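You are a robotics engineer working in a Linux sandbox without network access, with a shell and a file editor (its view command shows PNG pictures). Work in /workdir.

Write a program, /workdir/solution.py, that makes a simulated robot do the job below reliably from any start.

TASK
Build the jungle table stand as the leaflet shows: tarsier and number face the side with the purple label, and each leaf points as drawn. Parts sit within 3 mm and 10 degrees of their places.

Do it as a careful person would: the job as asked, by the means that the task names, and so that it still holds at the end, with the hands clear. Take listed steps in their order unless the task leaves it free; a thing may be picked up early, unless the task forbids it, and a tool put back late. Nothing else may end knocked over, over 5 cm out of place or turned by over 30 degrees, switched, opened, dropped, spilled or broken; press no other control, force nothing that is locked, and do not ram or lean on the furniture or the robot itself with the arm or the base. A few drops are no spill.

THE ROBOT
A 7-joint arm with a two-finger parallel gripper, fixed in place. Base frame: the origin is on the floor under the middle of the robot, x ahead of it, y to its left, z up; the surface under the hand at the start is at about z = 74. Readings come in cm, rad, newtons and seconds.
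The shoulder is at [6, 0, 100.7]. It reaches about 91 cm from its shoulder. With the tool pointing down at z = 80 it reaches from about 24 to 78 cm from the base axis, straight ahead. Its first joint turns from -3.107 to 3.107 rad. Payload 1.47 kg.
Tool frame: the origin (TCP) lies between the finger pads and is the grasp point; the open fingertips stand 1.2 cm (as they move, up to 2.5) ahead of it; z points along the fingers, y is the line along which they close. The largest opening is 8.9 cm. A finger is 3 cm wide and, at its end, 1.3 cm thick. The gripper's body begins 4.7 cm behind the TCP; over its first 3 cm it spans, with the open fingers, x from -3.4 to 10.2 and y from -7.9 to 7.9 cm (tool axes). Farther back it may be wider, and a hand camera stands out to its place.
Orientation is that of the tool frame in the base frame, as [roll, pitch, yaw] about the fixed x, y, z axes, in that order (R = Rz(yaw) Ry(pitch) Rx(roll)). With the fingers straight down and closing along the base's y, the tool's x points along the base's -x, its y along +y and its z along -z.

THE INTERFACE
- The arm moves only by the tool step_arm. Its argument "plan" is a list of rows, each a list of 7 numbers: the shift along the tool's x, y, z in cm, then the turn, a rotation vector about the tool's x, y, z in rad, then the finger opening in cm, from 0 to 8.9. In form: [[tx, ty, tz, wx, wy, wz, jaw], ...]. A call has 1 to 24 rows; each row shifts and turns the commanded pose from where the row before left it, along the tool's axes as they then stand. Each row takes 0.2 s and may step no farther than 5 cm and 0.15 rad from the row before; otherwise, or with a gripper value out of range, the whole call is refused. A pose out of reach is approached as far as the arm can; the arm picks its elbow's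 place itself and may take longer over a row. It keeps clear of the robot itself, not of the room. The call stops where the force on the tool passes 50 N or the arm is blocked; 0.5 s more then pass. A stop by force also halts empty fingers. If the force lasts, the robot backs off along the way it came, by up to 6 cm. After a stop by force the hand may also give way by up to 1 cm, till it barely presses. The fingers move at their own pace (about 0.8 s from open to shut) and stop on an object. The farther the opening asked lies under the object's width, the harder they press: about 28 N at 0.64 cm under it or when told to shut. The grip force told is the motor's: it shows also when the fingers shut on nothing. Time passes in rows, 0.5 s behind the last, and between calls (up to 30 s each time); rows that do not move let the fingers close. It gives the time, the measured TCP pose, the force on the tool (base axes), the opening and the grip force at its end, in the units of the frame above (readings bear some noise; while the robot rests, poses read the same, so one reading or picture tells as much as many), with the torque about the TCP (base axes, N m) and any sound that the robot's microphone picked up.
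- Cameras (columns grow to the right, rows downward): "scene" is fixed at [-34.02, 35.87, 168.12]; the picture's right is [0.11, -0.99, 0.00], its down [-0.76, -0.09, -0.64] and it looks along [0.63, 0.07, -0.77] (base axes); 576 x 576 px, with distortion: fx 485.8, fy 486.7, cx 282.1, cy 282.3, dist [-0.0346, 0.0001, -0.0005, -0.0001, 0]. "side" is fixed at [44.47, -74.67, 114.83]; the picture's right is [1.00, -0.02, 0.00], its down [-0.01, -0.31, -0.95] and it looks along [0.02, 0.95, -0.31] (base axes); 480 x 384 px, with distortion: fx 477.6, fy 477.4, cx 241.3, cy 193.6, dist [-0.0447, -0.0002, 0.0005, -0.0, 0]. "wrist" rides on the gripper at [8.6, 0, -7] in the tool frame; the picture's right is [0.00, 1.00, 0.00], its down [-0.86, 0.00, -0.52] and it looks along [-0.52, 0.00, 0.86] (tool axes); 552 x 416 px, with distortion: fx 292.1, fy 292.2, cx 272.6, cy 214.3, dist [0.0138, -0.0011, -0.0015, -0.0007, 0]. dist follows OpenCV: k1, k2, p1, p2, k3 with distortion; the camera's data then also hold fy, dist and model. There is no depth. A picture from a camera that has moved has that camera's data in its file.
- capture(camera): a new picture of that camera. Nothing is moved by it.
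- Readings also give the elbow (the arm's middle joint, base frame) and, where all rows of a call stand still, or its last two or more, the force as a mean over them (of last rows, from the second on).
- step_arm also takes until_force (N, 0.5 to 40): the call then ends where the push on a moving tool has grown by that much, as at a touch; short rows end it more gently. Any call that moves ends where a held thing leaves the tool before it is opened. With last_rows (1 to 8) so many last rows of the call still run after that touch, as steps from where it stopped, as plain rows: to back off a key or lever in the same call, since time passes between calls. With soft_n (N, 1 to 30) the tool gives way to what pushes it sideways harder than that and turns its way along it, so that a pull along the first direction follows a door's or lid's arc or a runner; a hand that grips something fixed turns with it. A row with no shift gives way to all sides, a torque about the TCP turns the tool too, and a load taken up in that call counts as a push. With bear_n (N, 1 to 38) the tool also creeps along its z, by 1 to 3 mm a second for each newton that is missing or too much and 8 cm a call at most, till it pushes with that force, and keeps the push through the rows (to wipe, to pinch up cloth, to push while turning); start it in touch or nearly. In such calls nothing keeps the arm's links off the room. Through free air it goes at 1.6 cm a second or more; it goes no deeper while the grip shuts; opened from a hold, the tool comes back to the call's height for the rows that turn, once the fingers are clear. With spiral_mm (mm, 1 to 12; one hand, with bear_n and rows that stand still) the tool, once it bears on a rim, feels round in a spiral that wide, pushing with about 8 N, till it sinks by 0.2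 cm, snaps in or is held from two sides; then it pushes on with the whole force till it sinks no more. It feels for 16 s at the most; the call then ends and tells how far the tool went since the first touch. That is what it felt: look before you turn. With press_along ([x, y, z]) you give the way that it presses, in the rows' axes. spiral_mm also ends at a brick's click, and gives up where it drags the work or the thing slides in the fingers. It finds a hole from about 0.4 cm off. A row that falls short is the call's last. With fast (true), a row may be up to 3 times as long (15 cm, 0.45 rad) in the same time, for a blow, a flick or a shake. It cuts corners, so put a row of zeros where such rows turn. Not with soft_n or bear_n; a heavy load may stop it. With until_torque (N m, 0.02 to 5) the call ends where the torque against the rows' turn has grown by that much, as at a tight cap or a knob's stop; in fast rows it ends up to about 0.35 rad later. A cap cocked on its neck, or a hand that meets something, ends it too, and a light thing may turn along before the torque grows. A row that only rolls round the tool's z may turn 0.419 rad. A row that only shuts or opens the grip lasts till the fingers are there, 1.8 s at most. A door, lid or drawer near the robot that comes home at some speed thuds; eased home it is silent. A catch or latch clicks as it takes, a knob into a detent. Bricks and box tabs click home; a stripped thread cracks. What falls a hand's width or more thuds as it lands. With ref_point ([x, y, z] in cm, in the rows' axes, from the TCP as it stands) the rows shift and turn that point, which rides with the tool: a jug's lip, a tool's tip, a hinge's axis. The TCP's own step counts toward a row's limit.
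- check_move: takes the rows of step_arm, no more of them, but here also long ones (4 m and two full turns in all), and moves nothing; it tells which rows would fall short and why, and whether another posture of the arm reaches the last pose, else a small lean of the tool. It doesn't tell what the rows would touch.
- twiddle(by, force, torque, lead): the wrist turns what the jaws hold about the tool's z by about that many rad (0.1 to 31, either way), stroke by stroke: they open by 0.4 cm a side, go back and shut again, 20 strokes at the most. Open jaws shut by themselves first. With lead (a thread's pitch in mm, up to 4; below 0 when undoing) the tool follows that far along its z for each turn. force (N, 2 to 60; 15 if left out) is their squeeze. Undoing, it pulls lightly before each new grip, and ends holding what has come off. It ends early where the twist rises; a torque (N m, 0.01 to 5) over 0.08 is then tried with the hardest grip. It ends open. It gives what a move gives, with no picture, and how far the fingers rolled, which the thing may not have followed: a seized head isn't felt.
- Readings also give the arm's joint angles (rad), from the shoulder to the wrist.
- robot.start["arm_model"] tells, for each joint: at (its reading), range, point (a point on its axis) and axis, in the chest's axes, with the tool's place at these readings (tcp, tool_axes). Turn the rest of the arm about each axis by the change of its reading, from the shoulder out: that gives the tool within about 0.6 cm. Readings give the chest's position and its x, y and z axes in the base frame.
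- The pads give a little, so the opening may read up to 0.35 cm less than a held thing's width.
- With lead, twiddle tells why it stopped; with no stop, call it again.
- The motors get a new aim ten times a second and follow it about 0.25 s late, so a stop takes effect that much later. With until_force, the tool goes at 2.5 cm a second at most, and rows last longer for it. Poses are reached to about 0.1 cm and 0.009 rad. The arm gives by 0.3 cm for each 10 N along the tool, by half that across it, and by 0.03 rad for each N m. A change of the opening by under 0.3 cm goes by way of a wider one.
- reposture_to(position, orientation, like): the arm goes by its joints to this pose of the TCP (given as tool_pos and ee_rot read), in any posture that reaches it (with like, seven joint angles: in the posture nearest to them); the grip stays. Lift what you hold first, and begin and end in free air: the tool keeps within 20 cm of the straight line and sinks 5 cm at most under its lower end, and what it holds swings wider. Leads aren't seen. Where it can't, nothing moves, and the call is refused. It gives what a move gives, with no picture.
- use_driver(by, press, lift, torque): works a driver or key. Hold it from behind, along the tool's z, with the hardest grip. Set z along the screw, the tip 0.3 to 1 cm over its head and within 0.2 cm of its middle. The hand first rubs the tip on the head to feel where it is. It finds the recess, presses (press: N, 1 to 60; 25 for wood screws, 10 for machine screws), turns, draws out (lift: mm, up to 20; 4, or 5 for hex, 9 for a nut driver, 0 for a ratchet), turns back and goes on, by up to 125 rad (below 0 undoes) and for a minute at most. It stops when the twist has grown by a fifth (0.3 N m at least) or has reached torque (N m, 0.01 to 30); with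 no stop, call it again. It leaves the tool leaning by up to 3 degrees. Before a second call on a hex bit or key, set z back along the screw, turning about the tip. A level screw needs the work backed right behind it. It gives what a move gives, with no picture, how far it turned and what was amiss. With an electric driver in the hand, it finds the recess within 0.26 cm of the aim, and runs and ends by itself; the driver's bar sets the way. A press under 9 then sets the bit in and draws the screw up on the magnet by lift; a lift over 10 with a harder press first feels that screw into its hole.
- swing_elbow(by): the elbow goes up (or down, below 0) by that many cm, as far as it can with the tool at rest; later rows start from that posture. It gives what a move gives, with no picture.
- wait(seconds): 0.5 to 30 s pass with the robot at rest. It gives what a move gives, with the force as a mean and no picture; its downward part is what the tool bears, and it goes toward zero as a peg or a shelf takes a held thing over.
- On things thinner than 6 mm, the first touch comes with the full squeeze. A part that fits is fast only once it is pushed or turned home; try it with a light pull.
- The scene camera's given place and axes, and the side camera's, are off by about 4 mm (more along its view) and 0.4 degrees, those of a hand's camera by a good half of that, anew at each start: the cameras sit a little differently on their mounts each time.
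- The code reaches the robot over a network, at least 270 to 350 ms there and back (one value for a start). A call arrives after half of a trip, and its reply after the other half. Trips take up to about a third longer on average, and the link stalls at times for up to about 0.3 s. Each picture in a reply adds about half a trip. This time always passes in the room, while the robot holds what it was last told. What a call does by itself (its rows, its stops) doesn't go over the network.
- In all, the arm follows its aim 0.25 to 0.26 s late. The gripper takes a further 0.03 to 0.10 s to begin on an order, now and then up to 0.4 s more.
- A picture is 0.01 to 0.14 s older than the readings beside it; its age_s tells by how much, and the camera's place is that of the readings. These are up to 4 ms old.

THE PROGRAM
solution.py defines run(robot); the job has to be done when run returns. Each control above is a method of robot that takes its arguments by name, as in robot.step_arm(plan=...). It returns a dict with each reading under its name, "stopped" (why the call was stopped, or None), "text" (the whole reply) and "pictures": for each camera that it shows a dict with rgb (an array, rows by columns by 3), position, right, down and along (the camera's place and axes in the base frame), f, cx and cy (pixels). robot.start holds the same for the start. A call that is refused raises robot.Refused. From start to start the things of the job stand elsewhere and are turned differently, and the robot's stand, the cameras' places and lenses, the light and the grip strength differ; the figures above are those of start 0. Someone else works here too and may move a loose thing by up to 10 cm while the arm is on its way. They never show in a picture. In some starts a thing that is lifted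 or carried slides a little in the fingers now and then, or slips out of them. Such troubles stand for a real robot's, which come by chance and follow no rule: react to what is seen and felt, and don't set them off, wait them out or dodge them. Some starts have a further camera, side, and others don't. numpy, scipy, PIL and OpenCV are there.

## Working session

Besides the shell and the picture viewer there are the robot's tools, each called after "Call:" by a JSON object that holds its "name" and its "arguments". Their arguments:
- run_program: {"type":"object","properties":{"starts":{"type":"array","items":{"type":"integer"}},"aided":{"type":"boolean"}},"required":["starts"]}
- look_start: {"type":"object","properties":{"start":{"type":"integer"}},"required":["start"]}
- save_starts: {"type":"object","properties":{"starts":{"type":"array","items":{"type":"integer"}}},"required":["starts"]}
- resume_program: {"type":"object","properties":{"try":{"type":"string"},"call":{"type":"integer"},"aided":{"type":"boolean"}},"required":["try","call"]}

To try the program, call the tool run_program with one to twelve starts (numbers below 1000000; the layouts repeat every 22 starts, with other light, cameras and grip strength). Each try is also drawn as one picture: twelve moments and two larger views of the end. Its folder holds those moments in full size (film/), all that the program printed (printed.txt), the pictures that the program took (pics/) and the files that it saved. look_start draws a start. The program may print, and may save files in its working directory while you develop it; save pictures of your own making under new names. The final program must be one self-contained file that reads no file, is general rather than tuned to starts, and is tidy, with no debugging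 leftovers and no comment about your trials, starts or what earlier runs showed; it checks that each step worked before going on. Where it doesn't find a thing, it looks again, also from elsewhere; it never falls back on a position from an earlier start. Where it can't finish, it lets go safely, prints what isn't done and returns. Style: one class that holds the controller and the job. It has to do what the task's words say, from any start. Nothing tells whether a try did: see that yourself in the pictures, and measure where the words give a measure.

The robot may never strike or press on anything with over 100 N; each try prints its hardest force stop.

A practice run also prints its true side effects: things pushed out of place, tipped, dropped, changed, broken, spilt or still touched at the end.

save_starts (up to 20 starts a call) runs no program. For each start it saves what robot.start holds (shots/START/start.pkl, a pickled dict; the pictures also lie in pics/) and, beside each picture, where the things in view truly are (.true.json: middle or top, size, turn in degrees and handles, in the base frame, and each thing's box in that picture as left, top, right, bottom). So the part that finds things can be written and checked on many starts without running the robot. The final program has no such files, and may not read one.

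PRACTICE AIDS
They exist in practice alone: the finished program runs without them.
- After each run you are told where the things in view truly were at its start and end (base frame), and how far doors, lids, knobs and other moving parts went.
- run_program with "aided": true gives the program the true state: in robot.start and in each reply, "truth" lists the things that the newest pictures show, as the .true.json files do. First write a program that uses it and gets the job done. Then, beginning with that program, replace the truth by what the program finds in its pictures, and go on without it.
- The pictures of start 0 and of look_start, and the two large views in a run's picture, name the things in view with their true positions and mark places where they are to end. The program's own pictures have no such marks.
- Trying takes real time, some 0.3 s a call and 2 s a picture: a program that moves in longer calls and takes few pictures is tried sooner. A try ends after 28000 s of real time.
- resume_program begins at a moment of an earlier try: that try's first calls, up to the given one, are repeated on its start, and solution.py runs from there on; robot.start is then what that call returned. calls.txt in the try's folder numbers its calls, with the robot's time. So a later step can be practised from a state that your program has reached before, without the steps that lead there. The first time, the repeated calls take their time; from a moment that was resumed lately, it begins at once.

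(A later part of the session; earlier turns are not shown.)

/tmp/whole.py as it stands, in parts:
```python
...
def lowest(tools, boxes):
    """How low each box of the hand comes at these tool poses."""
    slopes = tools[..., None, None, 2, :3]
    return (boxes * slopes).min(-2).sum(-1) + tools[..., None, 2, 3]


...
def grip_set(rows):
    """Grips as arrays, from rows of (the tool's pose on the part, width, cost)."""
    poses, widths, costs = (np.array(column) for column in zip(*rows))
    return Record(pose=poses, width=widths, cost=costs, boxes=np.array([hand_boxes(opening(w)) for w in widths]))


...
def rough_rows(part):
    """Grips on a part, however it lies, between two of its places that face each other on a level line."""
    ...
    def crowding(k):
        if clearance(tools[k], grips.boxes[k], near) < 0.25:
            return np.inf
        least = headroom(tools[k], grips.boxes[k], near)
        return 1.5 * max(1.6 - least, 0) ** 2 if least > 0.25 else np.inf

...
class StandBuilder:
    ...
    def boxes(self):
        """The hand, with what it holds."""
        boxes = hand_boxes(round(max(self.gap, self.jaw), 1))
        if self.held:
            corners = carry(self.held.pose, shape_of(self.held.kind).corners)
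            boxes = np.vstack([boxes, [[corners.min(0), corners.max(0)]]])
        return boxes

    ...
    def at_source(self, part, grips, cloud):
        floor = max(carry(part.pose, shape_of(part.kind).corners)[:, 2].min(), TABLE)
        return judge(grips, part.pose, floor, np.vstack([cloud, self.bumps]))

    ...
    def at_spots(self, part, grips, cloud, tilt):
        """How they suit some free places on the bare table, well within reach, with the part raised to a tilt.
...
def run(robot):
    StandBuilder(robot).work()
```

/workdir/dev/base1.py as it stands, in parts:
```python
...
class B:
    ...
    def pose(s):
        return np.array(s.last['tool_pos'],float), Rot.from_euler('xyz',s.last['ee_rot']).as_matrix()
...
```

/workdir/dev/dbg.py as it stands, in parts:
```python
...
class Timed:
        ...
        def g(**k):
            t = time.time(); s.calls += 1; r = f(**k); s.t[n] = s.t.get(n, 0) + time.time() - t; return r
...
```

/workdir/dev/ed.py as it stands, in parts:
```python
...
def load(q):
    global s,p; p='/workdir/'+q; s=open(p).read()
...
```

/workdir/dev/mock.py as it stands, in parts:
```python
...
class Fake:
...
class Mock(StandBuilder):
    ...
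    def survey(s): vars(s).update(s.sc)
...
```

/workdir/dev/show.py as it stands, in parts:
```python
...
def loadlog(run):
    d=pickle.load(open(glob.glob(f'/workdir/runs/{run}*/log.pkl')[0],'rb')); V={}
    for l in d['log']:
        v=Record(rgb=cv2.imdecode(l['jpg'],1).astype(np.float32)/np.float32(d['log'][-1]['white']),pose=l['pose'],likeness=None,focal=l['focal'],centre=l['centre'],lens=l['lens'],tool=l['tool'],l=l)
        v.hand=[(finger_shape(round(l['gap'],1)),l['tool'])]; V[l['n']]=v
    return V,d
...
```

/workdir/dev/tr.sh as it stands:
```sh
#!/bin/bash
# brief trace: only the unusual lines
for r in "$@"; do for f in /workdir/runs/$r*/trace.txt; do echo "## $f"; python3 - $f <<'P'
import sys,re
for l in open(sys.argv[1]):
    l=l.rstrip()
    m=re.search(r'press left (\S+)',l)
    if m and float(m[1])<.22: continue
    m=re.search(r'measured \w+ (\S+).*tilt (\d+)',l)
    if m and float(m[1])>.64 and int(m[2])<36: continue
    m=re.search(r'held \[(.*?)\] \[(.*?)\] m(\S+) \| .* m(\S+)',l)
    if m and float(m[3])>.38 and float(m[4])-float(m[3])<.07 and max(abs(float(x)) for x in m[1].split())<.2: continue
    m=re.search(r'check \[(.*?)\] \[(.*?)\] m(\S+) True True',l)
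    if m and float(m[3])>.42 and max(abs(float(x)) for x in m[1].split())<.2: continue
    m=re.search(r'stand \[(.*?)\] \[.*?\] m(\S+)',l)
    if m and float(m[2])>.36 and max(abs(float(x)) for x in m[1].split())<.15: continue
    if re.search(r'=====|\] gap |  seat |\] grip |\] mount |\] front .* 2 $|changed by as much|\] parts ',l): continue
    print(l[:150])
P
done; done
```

```bash
cd /workdir; dev/tr.sh 024_start21 024_start3
```

```text
## /workdir/runs/024_start21/trace.txt
[123s p24] plinth to [ 63.33 -12.29  74.  ] 124.0
[153s p24] !! plinth the arm fell short of its goal (out of its range)
[162s p24] plinth to [ 63.33 -12.29  74.  ] 124.0
[201s p28] stand found [ 0.08 -0.07  0.  ] [ 0.   0.  -0.1] m0.49
[359s p47] press left 1.17 [ 0.13 -0.09] [-0.5  0.2 -0.8]
[419s p56] front 0.49 2
[446s p58] held [ 0.06 -0.    0.  ] [-0.1 -0.4 -0.2] m0.73 | [ 0.08 -0.    0.01] [-0.3 -0.9 -0.4] m0.80 gap 1.32
[453s p59] check [ 0.02 -0.05  0.25] [ 0.6 -0.6 -0.4] m0.54 True True
[473s p61] front 0.63 2
[473s p61] measured ear 0.80 [ 26.91 -49.31  74.66] yaw -53 tilt 92 loose 11
[473s p61] aside ear 0
[491s p62] bump [-0.9  -0.8   1.3   0.01 -0.04  0.  ] None
[491s p62] !! right ear the fingers met something beside the ear
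[504s p64] front 0.51 2
[504s p64] measured ear 0.88 [ 26.92 -49.28  74.64] yaw -54 tilt 91 loose 11
[504s p64] aside ear 0
[526s p65] !! right ear the fingers did not close on the ear as they should
[545s p67] front 0.56 2
[545s p67] measured ear 0.93 [ 28.18 -48.94  74.59] yaw -100 tilt 90 loose 11
[545s p67] aside ear 0
[568s p68] !! right ear the fingers did not close on the ear as they should
[594s p72] front 0.38 4
[594s p72] measured ear 0.86 [ 28.76 -46.09  75.28] yaw 52 tilt 95 loose 11
[594s p72] aside ear 0
[619s p73] set down [ 45.39 -19.5   75.17] tilt 90
[624s p74] held [-0.01  0.04  0.14] [0.1 0.2 0. ] m0.21 | [ 0.01 -0.23  0.3 ] [-4.6  2.4  5.9] m0.52 gap 1.33
[642s p76] front 0.66 2
[642s p76] measured ear 0.83 [ 45.56 -19.47  75.05] yaw -17 tilt 96 loose 11
[642s p76] aside ear 0
[662s p77] set down [ 42.42 -19.41  75.03] tilt 90
[664s p78] held [0.01 0.   0.16] [ 0.1  0.2 -0. ] m0.60 | [ 0.36  0.   -0.08] [ 0.1 -6.4  0. ] m0.78 gap 1.28
[682s p80] front 0.32 2
[682s p80] measured ear 0.92 [ 42.05 -19.24  75.14] yaw -17 tilt 98 loose 11
[682s p80] aside ear 0
[703s p81] set down [ 43.41 -19.42  75.03] tilt 90
[724s p84] front 0.32 2
[724s p84] measured ear 0.92 [ 43.28 -19.4   75.17] yaw -17 tilt 99 loose 11
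[724s p84] aside ear 0
[744s p85] set down [ 44.41 -19.43  75.04] tilt 90
[747s p86] held [0.01 0.01 0.07] [ 0.1 -0.1 -0. ] m0.67 | [ 0.2  -0.01 -0.1 ] [ 0.2 -2.6 -0.8] m0.82 gap 1.31
[767s p88] front 0.30 2
[767s p88] measured ear 0.82 [ 44.03 -19.4   75.04] yaw -16 tilt 96 loose 11
[767s p88] aside ear 0
[786s p89] set down [ 42.42 -19.41  75.04] tilt 90
[788s p90] held [0.01 0.   0.17] [ 0.   0.2 -0. ] m0.58 | [ 0.33 -0.01 -0.05] [ 0.2 -5.2 -0.7] m0.81 gap 1.32
[808s p92] front 0.31 2
[808s p92] measured ear 0.85 [ 42.27 -19.34  75.07] yaw -16 tilt 98 loose 11
[808s p92] aside ear 0
[826s p93] set down [ 42.42 -19.42  75.04] tilt 90
[828s p94] held [ 0.01 -0.    0.08] [ 0.2  0.1 -0.1] m0.62 | [ 0.28 -0.01 -0.11] [ 0.1 -5.1 -0. ] m0.80 gap 1.3
[844s p96] front 0.32 2
[844s p96] measured ear 0.93 [ 42.13 -19.36  75.16] yaw -17 tilt 99 loose 11
[844s p96] aside ear 0
[863s p97] set down [ 45.42 -19.41  75.03] tilt 90
[866s p98] held [0.01 0.   0.1 ] [ 0.1  0.1 -0. ] m0.62 | [ 0.22  0.   -0.07] [-0.2 -3.2  0.7] m0.76 gap 1.29
[882s p100] front 0.33 2
[882s p100] measured ear 0.91 [ 45.16 -19.21  75.17] yaw -16 tilt 99 loose 11
[882s p100] aside ear 0
[903s p101] set down [ 43.42 -19.41  75.04] tilt 90
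[905s p102] held [ 0.01 -0.01  0.09] [-0.1 -0.1  0. ] m0.61 | [ 0.23 -0.02 -0.12] [-0.4 -2.7  0.9] m0.84 gap 1.33
[924s p104] front 0.30 2
[924s p104] measured ear 0.82 [ 43.21 -19.23  75.02] yaw -14 tilt 97 loose 11
[924s p104] aside ear 0
[941s p105] set down [ 30.38 -54.43  75.05] tilt 90
[946s p106] held [0.01 0.02 0.12] [ 0.2  0.1 -0.1] m0.62 | [ 0.24 -0.01 -0.04] [ 0.4 -4.2 -0.8] m0.77 gap 1.33
[955s p106] END 6 cpu 129 wall 1008 {'reposture_to': 3, 'step_arm': 687, 'capture': 163, 'swing_elbow': 25}
## /workdir/runs/024_start3/trace.txt
[228s p33] press left 1.11 [0.07 0.08] [0.  0.1 1.6]
[279s p39] press left 1.21 [ 0.16 -0.01] [-0.3  0.6 -0.7]
[378s p53] front 0.41 2
[424s p58] front 0.42 2
[424s p58] measured ear 0.76 [ 28.32 -42.72  75.92] yaw 84 tilt 132 loose 11
[424s p58] aside ear 0
[446s p59] set down [ 44.9  -44.47  75.04] tilt 90
[478s p62] front 0.64 2
[478s p62] measured ear 0.90 [ 44.94 -44.25  75.22] yaw -95 tilt 100 loose 11
[478s p62] aside ear 0
[499s p63] set down [ 35.98 -48.01  74.  ] tilt 0
[528s p66] front 0.43 2
[528s p66] aside ear 0
[549s p67] set down [ 35.98 -48.01  74.  ] tilt 0
[567s p70] front 0.45 2
[567s p70] aside ear 0
[587s p71] set down [ 35.98 -48.01  74.  ] tilt 0
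[609s p74] front 0.65 2
[609s p74] aside ear 0
[627s p75] set down [ 35.98 -47.01  74.  ] tilt 0
[661s p80] front 0.94 4
[661s p80] aside ear 0
[681s p81] set down [ 35.98 -47.01  74.  ] tilt 0
[700s p84] front 0.46 2
[700s p84] aside ear 0
[720s p85] set down [ 35.98 -47.01  74.  ] tilt 0
[740s p88] front 0.33 2
[740s p88] aside ear 0
[758s p89] set down [ 35.98 -48.01  74.  ] tilt 0
[777s p92] front 0.46 2
[777s p92] aside ear 0
[797s p93] set down [ 35.98 -47.01  74.  ] tilt 0
[815s p96] front 0.46 2
[815s p96] aside ear 0
[835s p97] set down [ 35.98 -47.01  74.  ] tilt 0
[837s p98] held [0.03 0.01 0.01] [-0.   0.5  0. ] m0.66 | [-0.04  0.02  0.08] [ 0.4  1.  -0.2] m0.77 gap 1.33
[854s p100] front 0.43 2
[854s p100] aside ear 0
[873s p101] set down [ 35.98 -47.01  74.  ] tilt 0
[893s p104] front 0.54 2
[893s p104] aside ear 0
[911s p105] set down [ 35.98 -47.01  74.  ] tilt 0
[923s p106] END 6 cpu 122 wall 1005 {'reposture_to': 2, 'step_arm': 670, 'capture': 172, 'swing_elbow': 41}
```

```bash
cd /workdir && dev/tr.sh 024_start2/.. 2>/dev/null | head -0; python3 - <<'E'
import subprocess
print(subprocess.run("sed 's#runs/$r\\*/#runs/$r/#' -i dev/tr.sh; dev/tr.sh 024_start2",shell=True,capture_output=True,text=True).stdout)
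E
```

```text
## /workdir/runs/024_start2/trace.txt
[66s p15] !! survey the arm fell short of its goal (out of its range)
[85s p16] !! survey the arm fell short of its goal (out of its range)
[245s p42] measured stump 0.60 [ 40.53 -49.23  74.01] yaw -11 tilt 1 loose 17
[312s p49] press left 1.09 [0.03 0.  ] [-0.6  0.   0.2]
[457s p68] front 0.53 2
[483s p70] held [-0.02  0.    0.  ] [ 0.   0.3 -0. ] m0.26 | [-0.11 -0.    0.06] [-0.   1.3  0.4] m0.36 gap 1.28
[491s p71] check [-0.02  0.03  0.33] [-0.4 -0.2 -0.4] m0.72 True False
[517s p75] front 0.66 2
[517s p75] measured ear 0.49 [ 65.83 -49.2   73.98] yaw -79 tilt 0 loose 11
[655s p90] aside leaf 0
[676s p91] set down [64.14 -3.2  74.7 ] tilt 31
[681s p92] held [-0.06  0.06 -0.05] [-0.  -0.5 -0.5] m0.16 | [ 0.17 -0.13 -0.16] [-5.5 -2.1  1.1] m0.22 gap 2.93
[753s p99] aside leaf 0
[773s p100] set down [58.84 -5.15 74.  ] tilt 0
[778s p100] STOP stopped in row 20: the held thing left the tool; the commanded pose is [ 0.7  0.5 -0.5] [63.96, -6.16, 86.58]
[778s p100] SOUND ['heard: thud']
[778s p100] !! right leaf the leaf has left the fingers
[780s p100] STOP stopped in row 1: the held thing left the tool; the commanded pose is  [ 0.2 -0.6  1.1] [63.92, -6.16, 86.59]
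[788s p102] new leaf 0.46 [58.83 -1.81 75.39] tilt 170
[804s p104] measured leaf 0.81 [58.83 -1.85 75.37] yaw -98 tilt 170 loose 7
[804s p104] aside leaf 0
[824s p105] set down [61.92 -5.74 75.2 ] tilt 63
[886s p111] !! right leaf the leaf has left the fingers
[887s p111] STOP stopped in row 1: the held thing left the tool; the commanded pose is  [ 0.2 -0.4  0.7] [61.87, -6.61, 80.93]
[896s p113] new leaf 0.80 [62.8  -5.87 74.29] tilt 12
[932s p117] held [-0.07  0.03  0.  ] [ 0.   0.4 -0.2] m0.12 | [-0.02  0.28 -0.15] [ 8.1 -0.6  1.7] m0.14 gap 2.7
[932s p117] !! right leaf the leaf sits badly in the fingers
[934s p117] set down [ 51.54 -42.85  74.  ] tilt 0
[938s p118] held [-0.07  0.02  0.01] [0.1 0.2 0. ] m0.14 | [-0.37  0.15 -0.28] [3.9 2.2 2.9] m0.28 gap 2.7
[1082s p135] aside leaf 0
[1099s p136] set down [65.2 -5.3 74. ] tilt 0
[1106s p137] held [ 0.1  -0.03  0.  ] [ 0.   0.1 -1.8] m0.36 | [ 0.11 -0.02 -0.01] [-0.2  0.5 -4.3] m0.62 gap 2.68
[1151s p141] stand [ 0.02 -0.22  0.05] [-0.2  0.  -0.4] m0.57 m0.69
[1243s p151] press left 0.37 [-0.   -0.04] [ 0.4 -0.6  1.1]
[1251s p152] press left 0.33 [0.06 0.01] [0.5 0.  0.9]
[1259s p153] press left 0.34 [0.07 0.12] [ 0.6 -0.2  0.7]
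[1266s p154] press left 2.92 [ 0.03 -0.14] [0.6 0.3 1.4]
[1274s p155] press left 0.32 [ 0.01 -0.01] [-0.7 -0.4  1. ]
[1274s p155] !! sign the sign does not go onto its peg
[1275s p155] set down [63. -5. 74.] tilt 0
[1281s p156] held [ 0.05  0.02 -0.01] [ 0.1 -0.3 -0.4] m0.54 | [-0.15  0.02 -0.45] [-0.3  0.4 -1.2] m0.68 gap 0.8
[1394s p169] inspected True m0.47
[1399s p169] END 17 cpu 152 wall 1503 {'reposture_to': 6, 'step_arm': 1048, 'capture': 254, 'swing_elbow': 46}
```

```bash
cd /workdir && awk -F'[][ps ]+' '$2>=640 && $2<=1000' runs/024_start2/trace.txt | grep -v "stand \[\|  seat\|STOP\|SOUND" | cut -c1-140; cd dev; python3 show.py 024_start2 "[90,91,92,98,110,111,116,117,118]" c
```

```text
[655s p90] measured leaf 0.92 [50.37 38.54 75.24] yaw -180 tilt 31 loose 8
[655s p90] aside leaf 0
[655s p90] grip w2.911522205022166 cost 3.43 [-0.16  0.72  2.  ] pitch 31 q [ 0.26  0.5   0.61  1.81 -0.35  0.93 -1.32]
[674s p91] gap 2.93 27.7
[676s p91] set down [64.14 -3.2  74.7 ] tilt 31
[681s p92] held [-0.06  0.06 -0.05] [-0.  -0.5 -0.5] m0.16 | [ 0.17 -0.13 -0.16] [-5.5 -2.1  1.1] m0.22 gap 2.93
[689s p92] ===== left leaf call 322
[702s p94] measured leaf 0.88 [64.04 -3.23 74.46] yaw -136 tilt 22 loose 8
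[702s p94] grip w2.7 cost 3.12 [-1.1   0.    2.63] pitch 0 q [-0.11  0.5   0.    1.65 -0.    1.    0.01]
[721s p95] gap 2.72 28.1
[733s p96] held [-0.05 -0.04  0.05] [-0.6 -0.6  1. ] m0.60 | [-0.05 -0.04  0.07] [-1.  -0.4  0.8] m0.60 gap 2.72
[739s p96] press left -0.02 [ 0.13 -0.01] [-0.5  1.1  0.3]
[742s p97] check [-0.03 -0.07  0.01] [0.2 1.9 0.3] m0.72 True True
[742s p97] ===== right leaf call 343
[753s p99] measured leaf 0.86 [31.94 39.67 74.34] yaw -45 tilt 13 loose 7
[753s p99] aside leaf 0
[753s p99] grip w3.811528723306928 cost 3.62 [4.82 0.66 3.49] pitch 13 q [ 0.39  0.21  0.57  2.2  -0.15  0.77 -0.92]
[771s p100] gap 3.8 27.7
[773s p100] set down [58.84 -5.15 74.  ] tilt 0
[778s p100] !! right leaf the leaf has left the fingers
[780s p100] ===== right leaf call 356
[788s p102] new leaf 0.46 [58.83 -1.81 75.39] tilt 170
[804s p104] measured leaf 0.81 [58.83 -1.85 75.37] yaw -98 tilt 170 loose 7
[804s p104] aside leaf 0
[804s p104] grip w3.669325715119257 cost 7.86 [ 4.34 -0.   -0.83] pitch 140 q [-0.05  0.42  0.1   1.79 -0.06  0.93  0.04]
[823s p105] gap 3.68 27.7
[824s p105] set down [61.92 -5.74 75.2 ] tilt 63
[829s p106] held [ 0.02  0.08 -0.04] [ 0.5  0.1 -0.6] m0.63 | [ 0.01  0.1  -0.04] [ 0.9  0.  -0.7] m0.64 gap 3.68
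[837s p106] ===== right leaf call 378
[864s p110] measured leaf 0.84 [62.02 -6.05 74.34] yaw -94 tilt 12 loose 7
[864s p110] measured leaf 0.84 [62.02 -6.05 74.34] yaw -94 tilt 12 loose 7
[864s p110] grip w2.7 cost 2.39 [0.   0.   2.63] pitch 0 q [-0.38  0.44  0.3   1.77 -0.15  0.95 -1.42]
[884s p111] gap 2.65 28.2
[886s p111] !! right leaf the leaf has left the fingers
[887s p111] ===== right leaf call 397
[896s p113] new leaf 0.80 [62.8  -5.87 74.29] tilt 12
[908s p115] measured leaf 0.85 [62.81 -5.83 74.3 ] yaw -102 tilt 12 loose 7
[908s p115] grip w2.7 cost 2.44 [0.   0.   2.63] pitch 0 q [-0.18  0.52  0.03  1.63 -0.02  0.99  0.02]
[926s p116] gap 2.7 27.8
[932s p117] held [-0.07  0.03  0.  ] [ 0.   0.4 -0.2] m0.12 | [-0.02  0.28 -0.15] [ 8.1 -0.6  1.7] m0.14 gap 2.7
[932s p117] !! right leaf the leaf sits badly in the fingers
[934s p117] set down [ 51.54 -42.85  74.  ] tilt 0
[938s p118] held [-0.07  0.02  0.01] [0.1 0.2 0. ] m0.14 | [-0.37  0.15 -0.28] [3.9 2.2 2.9] m0.28 gap 2.7
[946s p118] ===== right leaf call 422
[958s p120] measured leaf 0.66 [ 51.71 -43.18  74.47] yaw -39 tilt 22 loose 7
[958s p120] grip w2.7 cost 2.81 [-0.34  0.    2.6 ] pitch 10 q [-0.65  0.88 -0.18  1.04  0.14  1.23 -0.06]
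[972s p121] gap 2.7 28.4
[979s p122] held [ 0.07 -0.02  0.02] [-0.1 -0.2  0.5] m0.58 | [ 0.07 -0.02  0.03] [-0.3 -0.   0.4] m0.58 gap 2.7
[985s p122] press left 0.01 [ 0.05 -0.08] [ 0.6 -0.2  0.7]
[988s p123] check [ 0.    0.03 -0.04] [-0.   0.6 -0.5] m0.68 True True
[988s p123] ===== middle left cane call 442Traceback (most recent call last):
  File "/workdir/dev/show.py", line 25, in <module>
    sheet([overlay(V[n],[] if 'n' in mode else items_of(V[n]),**kw) for n in ns],min(len(ns),3),'/workdir/v/a.jpg')
                   ~^^^
KeyError: 110
```

View /workdir/v/a.jpg

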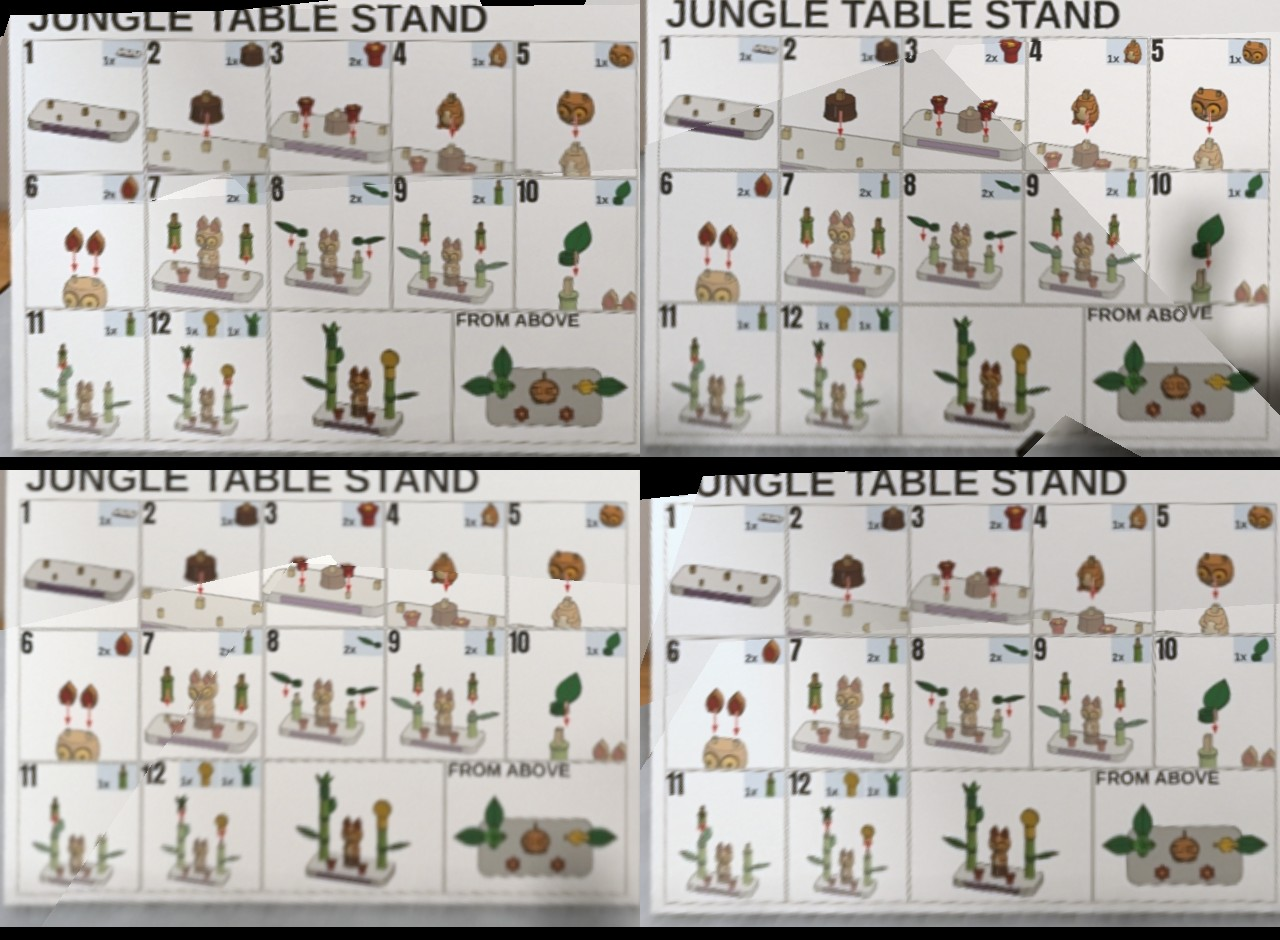

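```bash
cd /workdir/dev && sed -i "s#glob.glob(f'/workdir/runs/{run}\*/log.pkl')\[0\]#f'/workdir/runs/{run}/log.pkl'#" show.py && python3 show.py 024_start2 "[91,92,100,110,111,115,116,117,118]" c
```

```text
(no output)
```

View /workdir/v/a.jpg

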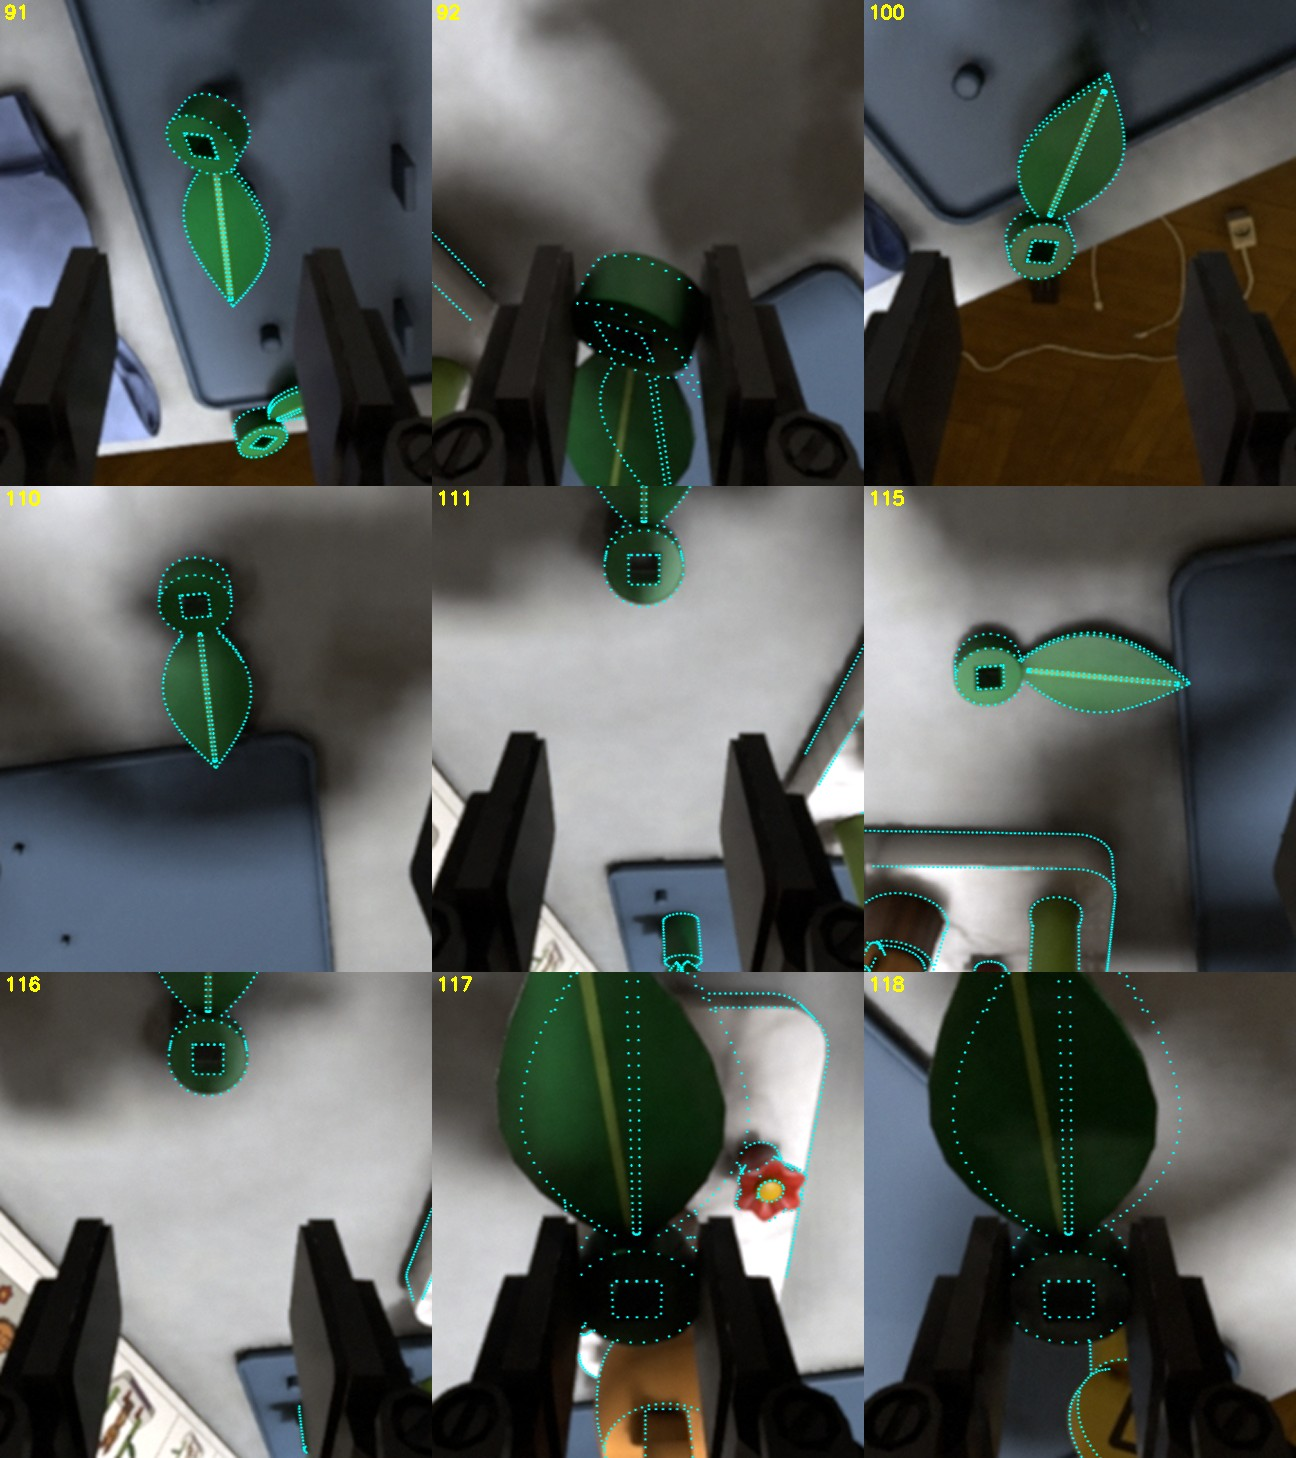

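```bash
cd /workdir/dev && cat > t21.py <<'E'
from mock import *
def state(run,call=None,k=None):
    d=pickle.load(open(f'/workdir/runs/{run}/log.pkl','rb')); st=dict(d['states'][k] if call is None else [x for x in d['states'] if x['call']==call][0]); st.pop('call')
    st['loose']=[Record(**p) for p in st['loose']]; m=Mock(Fake()); m.out=[]; m.sc=dict(st,table=d['table'],room=d['room']); m.survey(); return m
if __name__=='__main__':
    m=state('024_start21',k=-3); part=[p for p in m.loose if p.kind=='ear'][0]; print(part.pose.round(2))
    cloud=m.cloud(part); rows=rough_rows(part); g=grip_set(rows); src=m.at_source(part,g,cloud); print(len(rows),np.isfinite(src.cost).sum())
    goals=m.at_spots(part,g,cloud,0); print(len(goals),[x.pose[:2,3] for x in goals[::12]])
    tot=np.array([src.cost+x.cost for x in goals]); ok=np.isfinite(tot).any(0); print('both',ok.sum(),'src free',sum(np.isfinite(src.crowding(k)) for k in np.flatnonzero(ok)))
    for k in np.flatnonzero(np.isfinite(src.cost))[::12]:
        T=part.pose@g.pose[k]; print(g.pose[k][:3,3].round(2),g.pose[k][:3,2].round(2),round(g.width[k],1),'goal tips',lowest(goals[0].pose@g.pose[k],g.boxes[k])[[0,2,6]].round(1)-74)
E
OMP_NUM_THREADS=1 python3 t21.py | head -50; python3 show.py 024_start21 "[61,62,65,68,100,101]" c
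```

```text
[[  0.    0.3  -1.   42.4]
 [  0.    1.    0.3 -19.5]
 [  1.   -0.    0.   75.1]
 [  0.    0.    0.    1. ]]
5536 2930
24 [array([ 42., -18.]), array([ 30., -53.])]
both 4 src free 0
[ 2.7 -0.   3.5] [-0.3  0.  -0.9] 1.2 goal tips [0.6 4.8 6.7]
[ 2.3 -0.1  1.5] [-0.3  0.  -0.9] 1.3 goal tips [-1.4  2.8  4.7]
[ 2.5 -0.1  1.2] [-0.5  0.  -0.9] 1.3 goal tips [-1.8  2.   3.5]
[ 1.9 -0.   0.2] [-0.5  0.  -0.9] 1.3 goal tips [-2.8  1.   2.5]
[ 3.1 -0.1  1.5] [-0.8  0.  -0.6] 1.3 goal tips [-1.3  1.4  1.8]
[ 2.6 -0.1  0.7] [-0.8  0.  -0.6] 1.3 goal tips [-2.1  0.6  1.1]
[ 3.5 -0.1  1.5] [-0.9  0.  -0.5] 1.2 goal tips [-1.1  0.9  0.8]
[ 3.2 -0.1  1.3] [-0.9  0.  -0.5] 1.3 goal tips [-1.3  0.7  0.6]
[ 2.7 -0.1  1.7] [-0.9  0.  -0.5] 1.3 goal tips [-0.9  1.1  1. ]
[ 2.9 -0.1  0.1] [-0.9  0.  -0.5] 1.3 goal tips [-2.5 -0.5 -0.5]
[ 2.4 -0.1 -0.2] [-0.9  0.  -0.5] 1.3 goal tips [-2.7 -0.7 -0.8]
[ 2.7 -0.1  2.8] [-0.9  0.  -0.3] 1.3 goal tips [0.4 1.7 1.1]
[ 2.4 -0.1  2.7] [-0.9  0.  -0.3] 1.3 goal tips [0.4 1.6 1. ]
[ 2.5 -0.1  1.8] [-0.9  0.  -0.3] 1.3 goal tips [-0.6  0.7  0.1]
[ 2.3 -0.1  1.4] [-0.9  0.  -0.3] 1.3 goal tips [-0.9  0.3 -0.3]
[ 2.2 -0.1 -0.2] [-0.9  0.  -0.3] 1.3 goal tips [-2.5 -1.2 -1.9]
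[ 3.  -0.1  1.7] [-1.   0.  -0.2] 1.3 goal tips [-0.2  0.2 -0.9]
[ 2.8 -0.1  1.1] [-1.   0.  -0.2] 1.3 goal tips [-0.8 -0.4 -1.5]
[ 2.7 -0.1 -0.3] [-1.   0.  -0.2] 1.3 goal tips [-2.3 -1.9 -3. ]
[ 2.1 -0.1  3.1] [-1.   0.  -0.2] 1.3 goal tips [1.1 1.6 0.4]
[ 2.1 -0.1  1.3] [-1.   0.  -0.2] 1.3 goal tips [-0.7 -0.2 -1.3]
[ 2.  -0.1  0.4] [-1.   0.  -0.2] 1.3 goal tips [-1.6 -1.1 -2.2]
[ 3.  -0.1  0.5] [-1.  0. -0.] 1.3 goal tips [-1.1 -1.4 -3. ]
[ 2.8 -0.1 -0.4] [-1.  0. -0.] 1.3 goal tips [-2.  -2.3 -3.9]
[ 2.8 -0.1  3. ] [-1.  0. -0.] 1.3 goal tips [ 1.5  1.2 -0.4]
[ 2.5 -0.1  2.2] [-1.  0. -0.] 1.3 goal tips [ 0.6  0.3 -1.3]
[ 2.2 -0.1  0.7] [-1.  0. -0.] 1.3 goal tips [-0.8 -1.2 -2.8]
[ 1.9 -0.1 -0.7] [-1.  0. -0.] 1.3 goal tips [-2.3 -2.6 -4.2]
[ 1.9 -0.1  2.8] [-1.  0. -0.] 1.3 goal tips [ 1.2  0.9 -0.7]
[ 1.6 -0.1  1. ] [-1.  0. -0.] 1.3 goal tips [-0.5 -0.9 -2.5]
[ 2.8 -0.1 -0.7] [-1.   0.   0.2] 1.3 goal tips [-2.3 -4.3 -6.8]
[ 2.4 -0.1 -1. ] [-1.   0.   0.2] 1.3 goal tips [-2.5 -4.6 -7. ]
[ 3.  -0.1  2.5] [-1.   0.   0.2] 1.3 goal tips [ 0.9 -1.1 -3.6]
[ 2.6 -0.1  1.6] [-1.   0.   0.2] 1.3 goal tips [ 0.1 -2.  -4.4]
[ 2.2 -0.1  0.8] [-1.   0.   0.2] 1.3 goal tips [-0.7 -2.8 -5.2]
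[ 1.9 -0.1  0.9] [-1.   0.   0.2] 1.3 goal tips [-0.6 -2.7 -5.1]
[ 1.9 -0.1  2.6] [-1.   0.   0.2] 1.3 goal tips [ 1.1 -0.9 -3.4]
[ 3.  -0.1  0.4] [-0.9  0.   0.3] 1.3 goal tips [-1.1 -4.8 -8. ]
[ 2.7 -0.1  0.5] [-0.9  0.   0.3] 1.3 goal tips [-1.  -4.7 -7.9]
[ 2.5 -0.1  0.9] [-0.9  0.   0.3] 1.3 goal tips [-0.6 -4.3 -7.5]
[ 2.5 -0.1  1.8] [-0.9  0.   0.3] 1.3 goal tips [ 0.3 -3.4 -6.6]
[ 2.1 -0.1  2.2] [-0.9  0.   0.3] 1.3 goal tips [ 0.8 -2.9 -6.2]
[ 2.9 -0.1 -0.2] [-0.9  0.   0.5] 1.3 goal tips [ -1.5  -6.8 -10.7]
```

View /workdir/v/a.jpg

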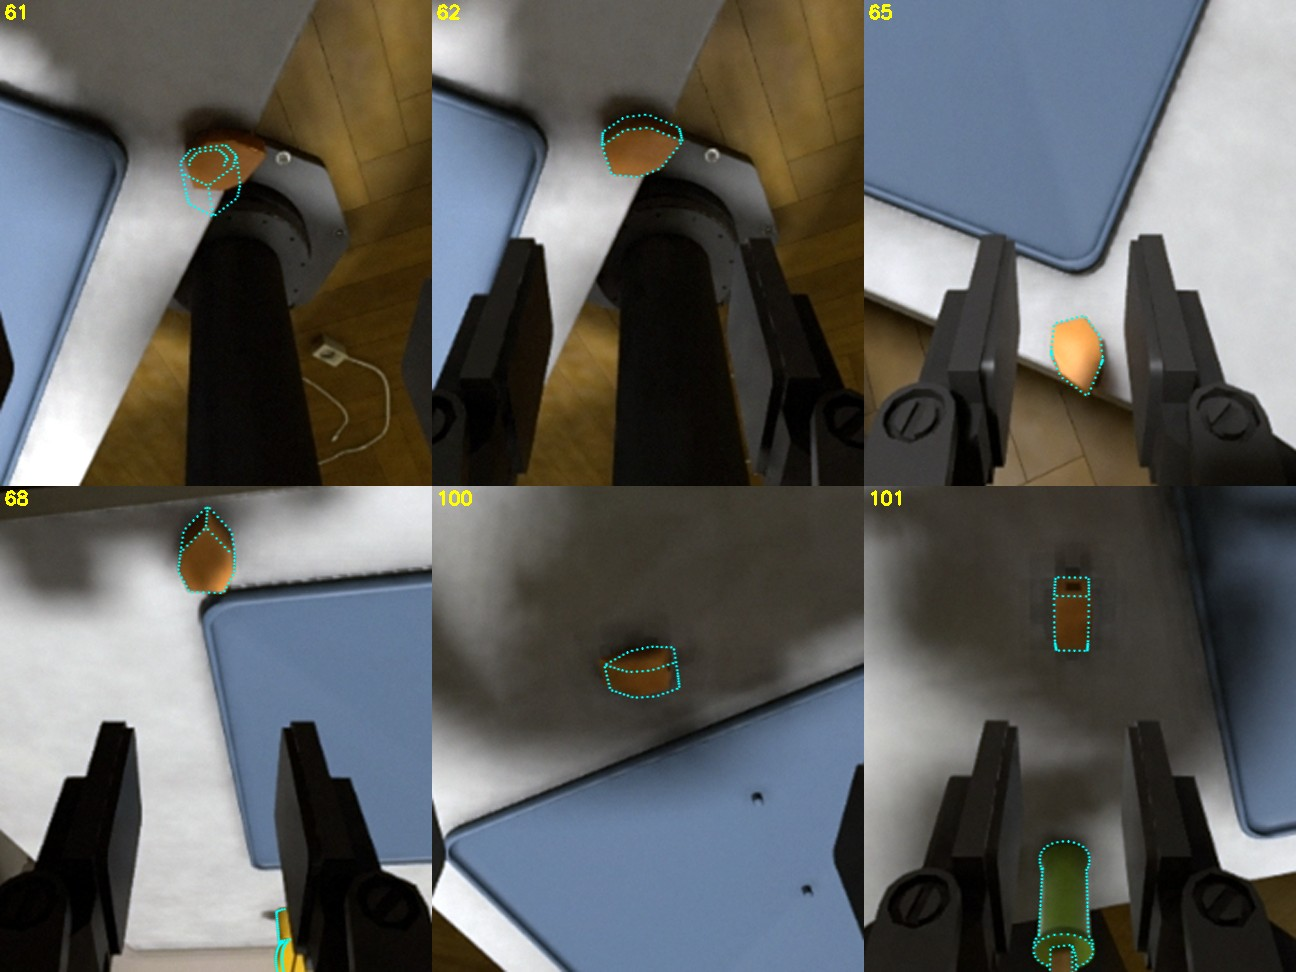

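```bash
cd /workdir; ls; ls dev src runs | head -120; wc -l src/*.py
```

```text
dev
pics
runs
shots
solution.py
src
start0
v
dev:
ba.pkl
base0.py
base1.py
cam.py
colours.py
data.py
dbg.py
ed.py
fitshape.py
fitted.json
lib.py
make.py
mock.py
shapes.py
sheet.py
show.py
showfit.py
t1.py
t10.py
t11.py
t12.py
t13.py
t14.py
t15.py
t16.py
t17.py
t18.py
t19.py
t2.py
t20.py
t21.py
t3.py
t4.py
t5.py
t6.py
t7.py
t8.py
t9.py
tr.sh
x_drag.py
x_move.py
x_reach.py
x_survey.py

runs:
002_start1
004_start1
005_start1
006_start1
007_start1
008_start1
009_start1
010_start1
010_start10
010_start4
011_start1
011_start4
012_start21
013_start21
014_start21
015_start21
016_start0
016_start1
016_start10
016_start11
016_start2
016_start3
016_start4
016_start5
016_start6
016_start7
016_start8
016_start9
017_start1
018_start1
018_start2
018_start5
018_start6
019_start1
019_start5
020_start1
020_start5
021_start5
022_start5
023_start21
024_start2
024_start21
024_start3

src:
a_geo.py
b_vis.py
c_find.py
d_plan.py
e_job.py
  213 src/a_geo.py
  217 src/b_vis.py
  303 src/c_find.py
  269 src/d_plan.py
  682 src/e_job.py
 1684 total
```

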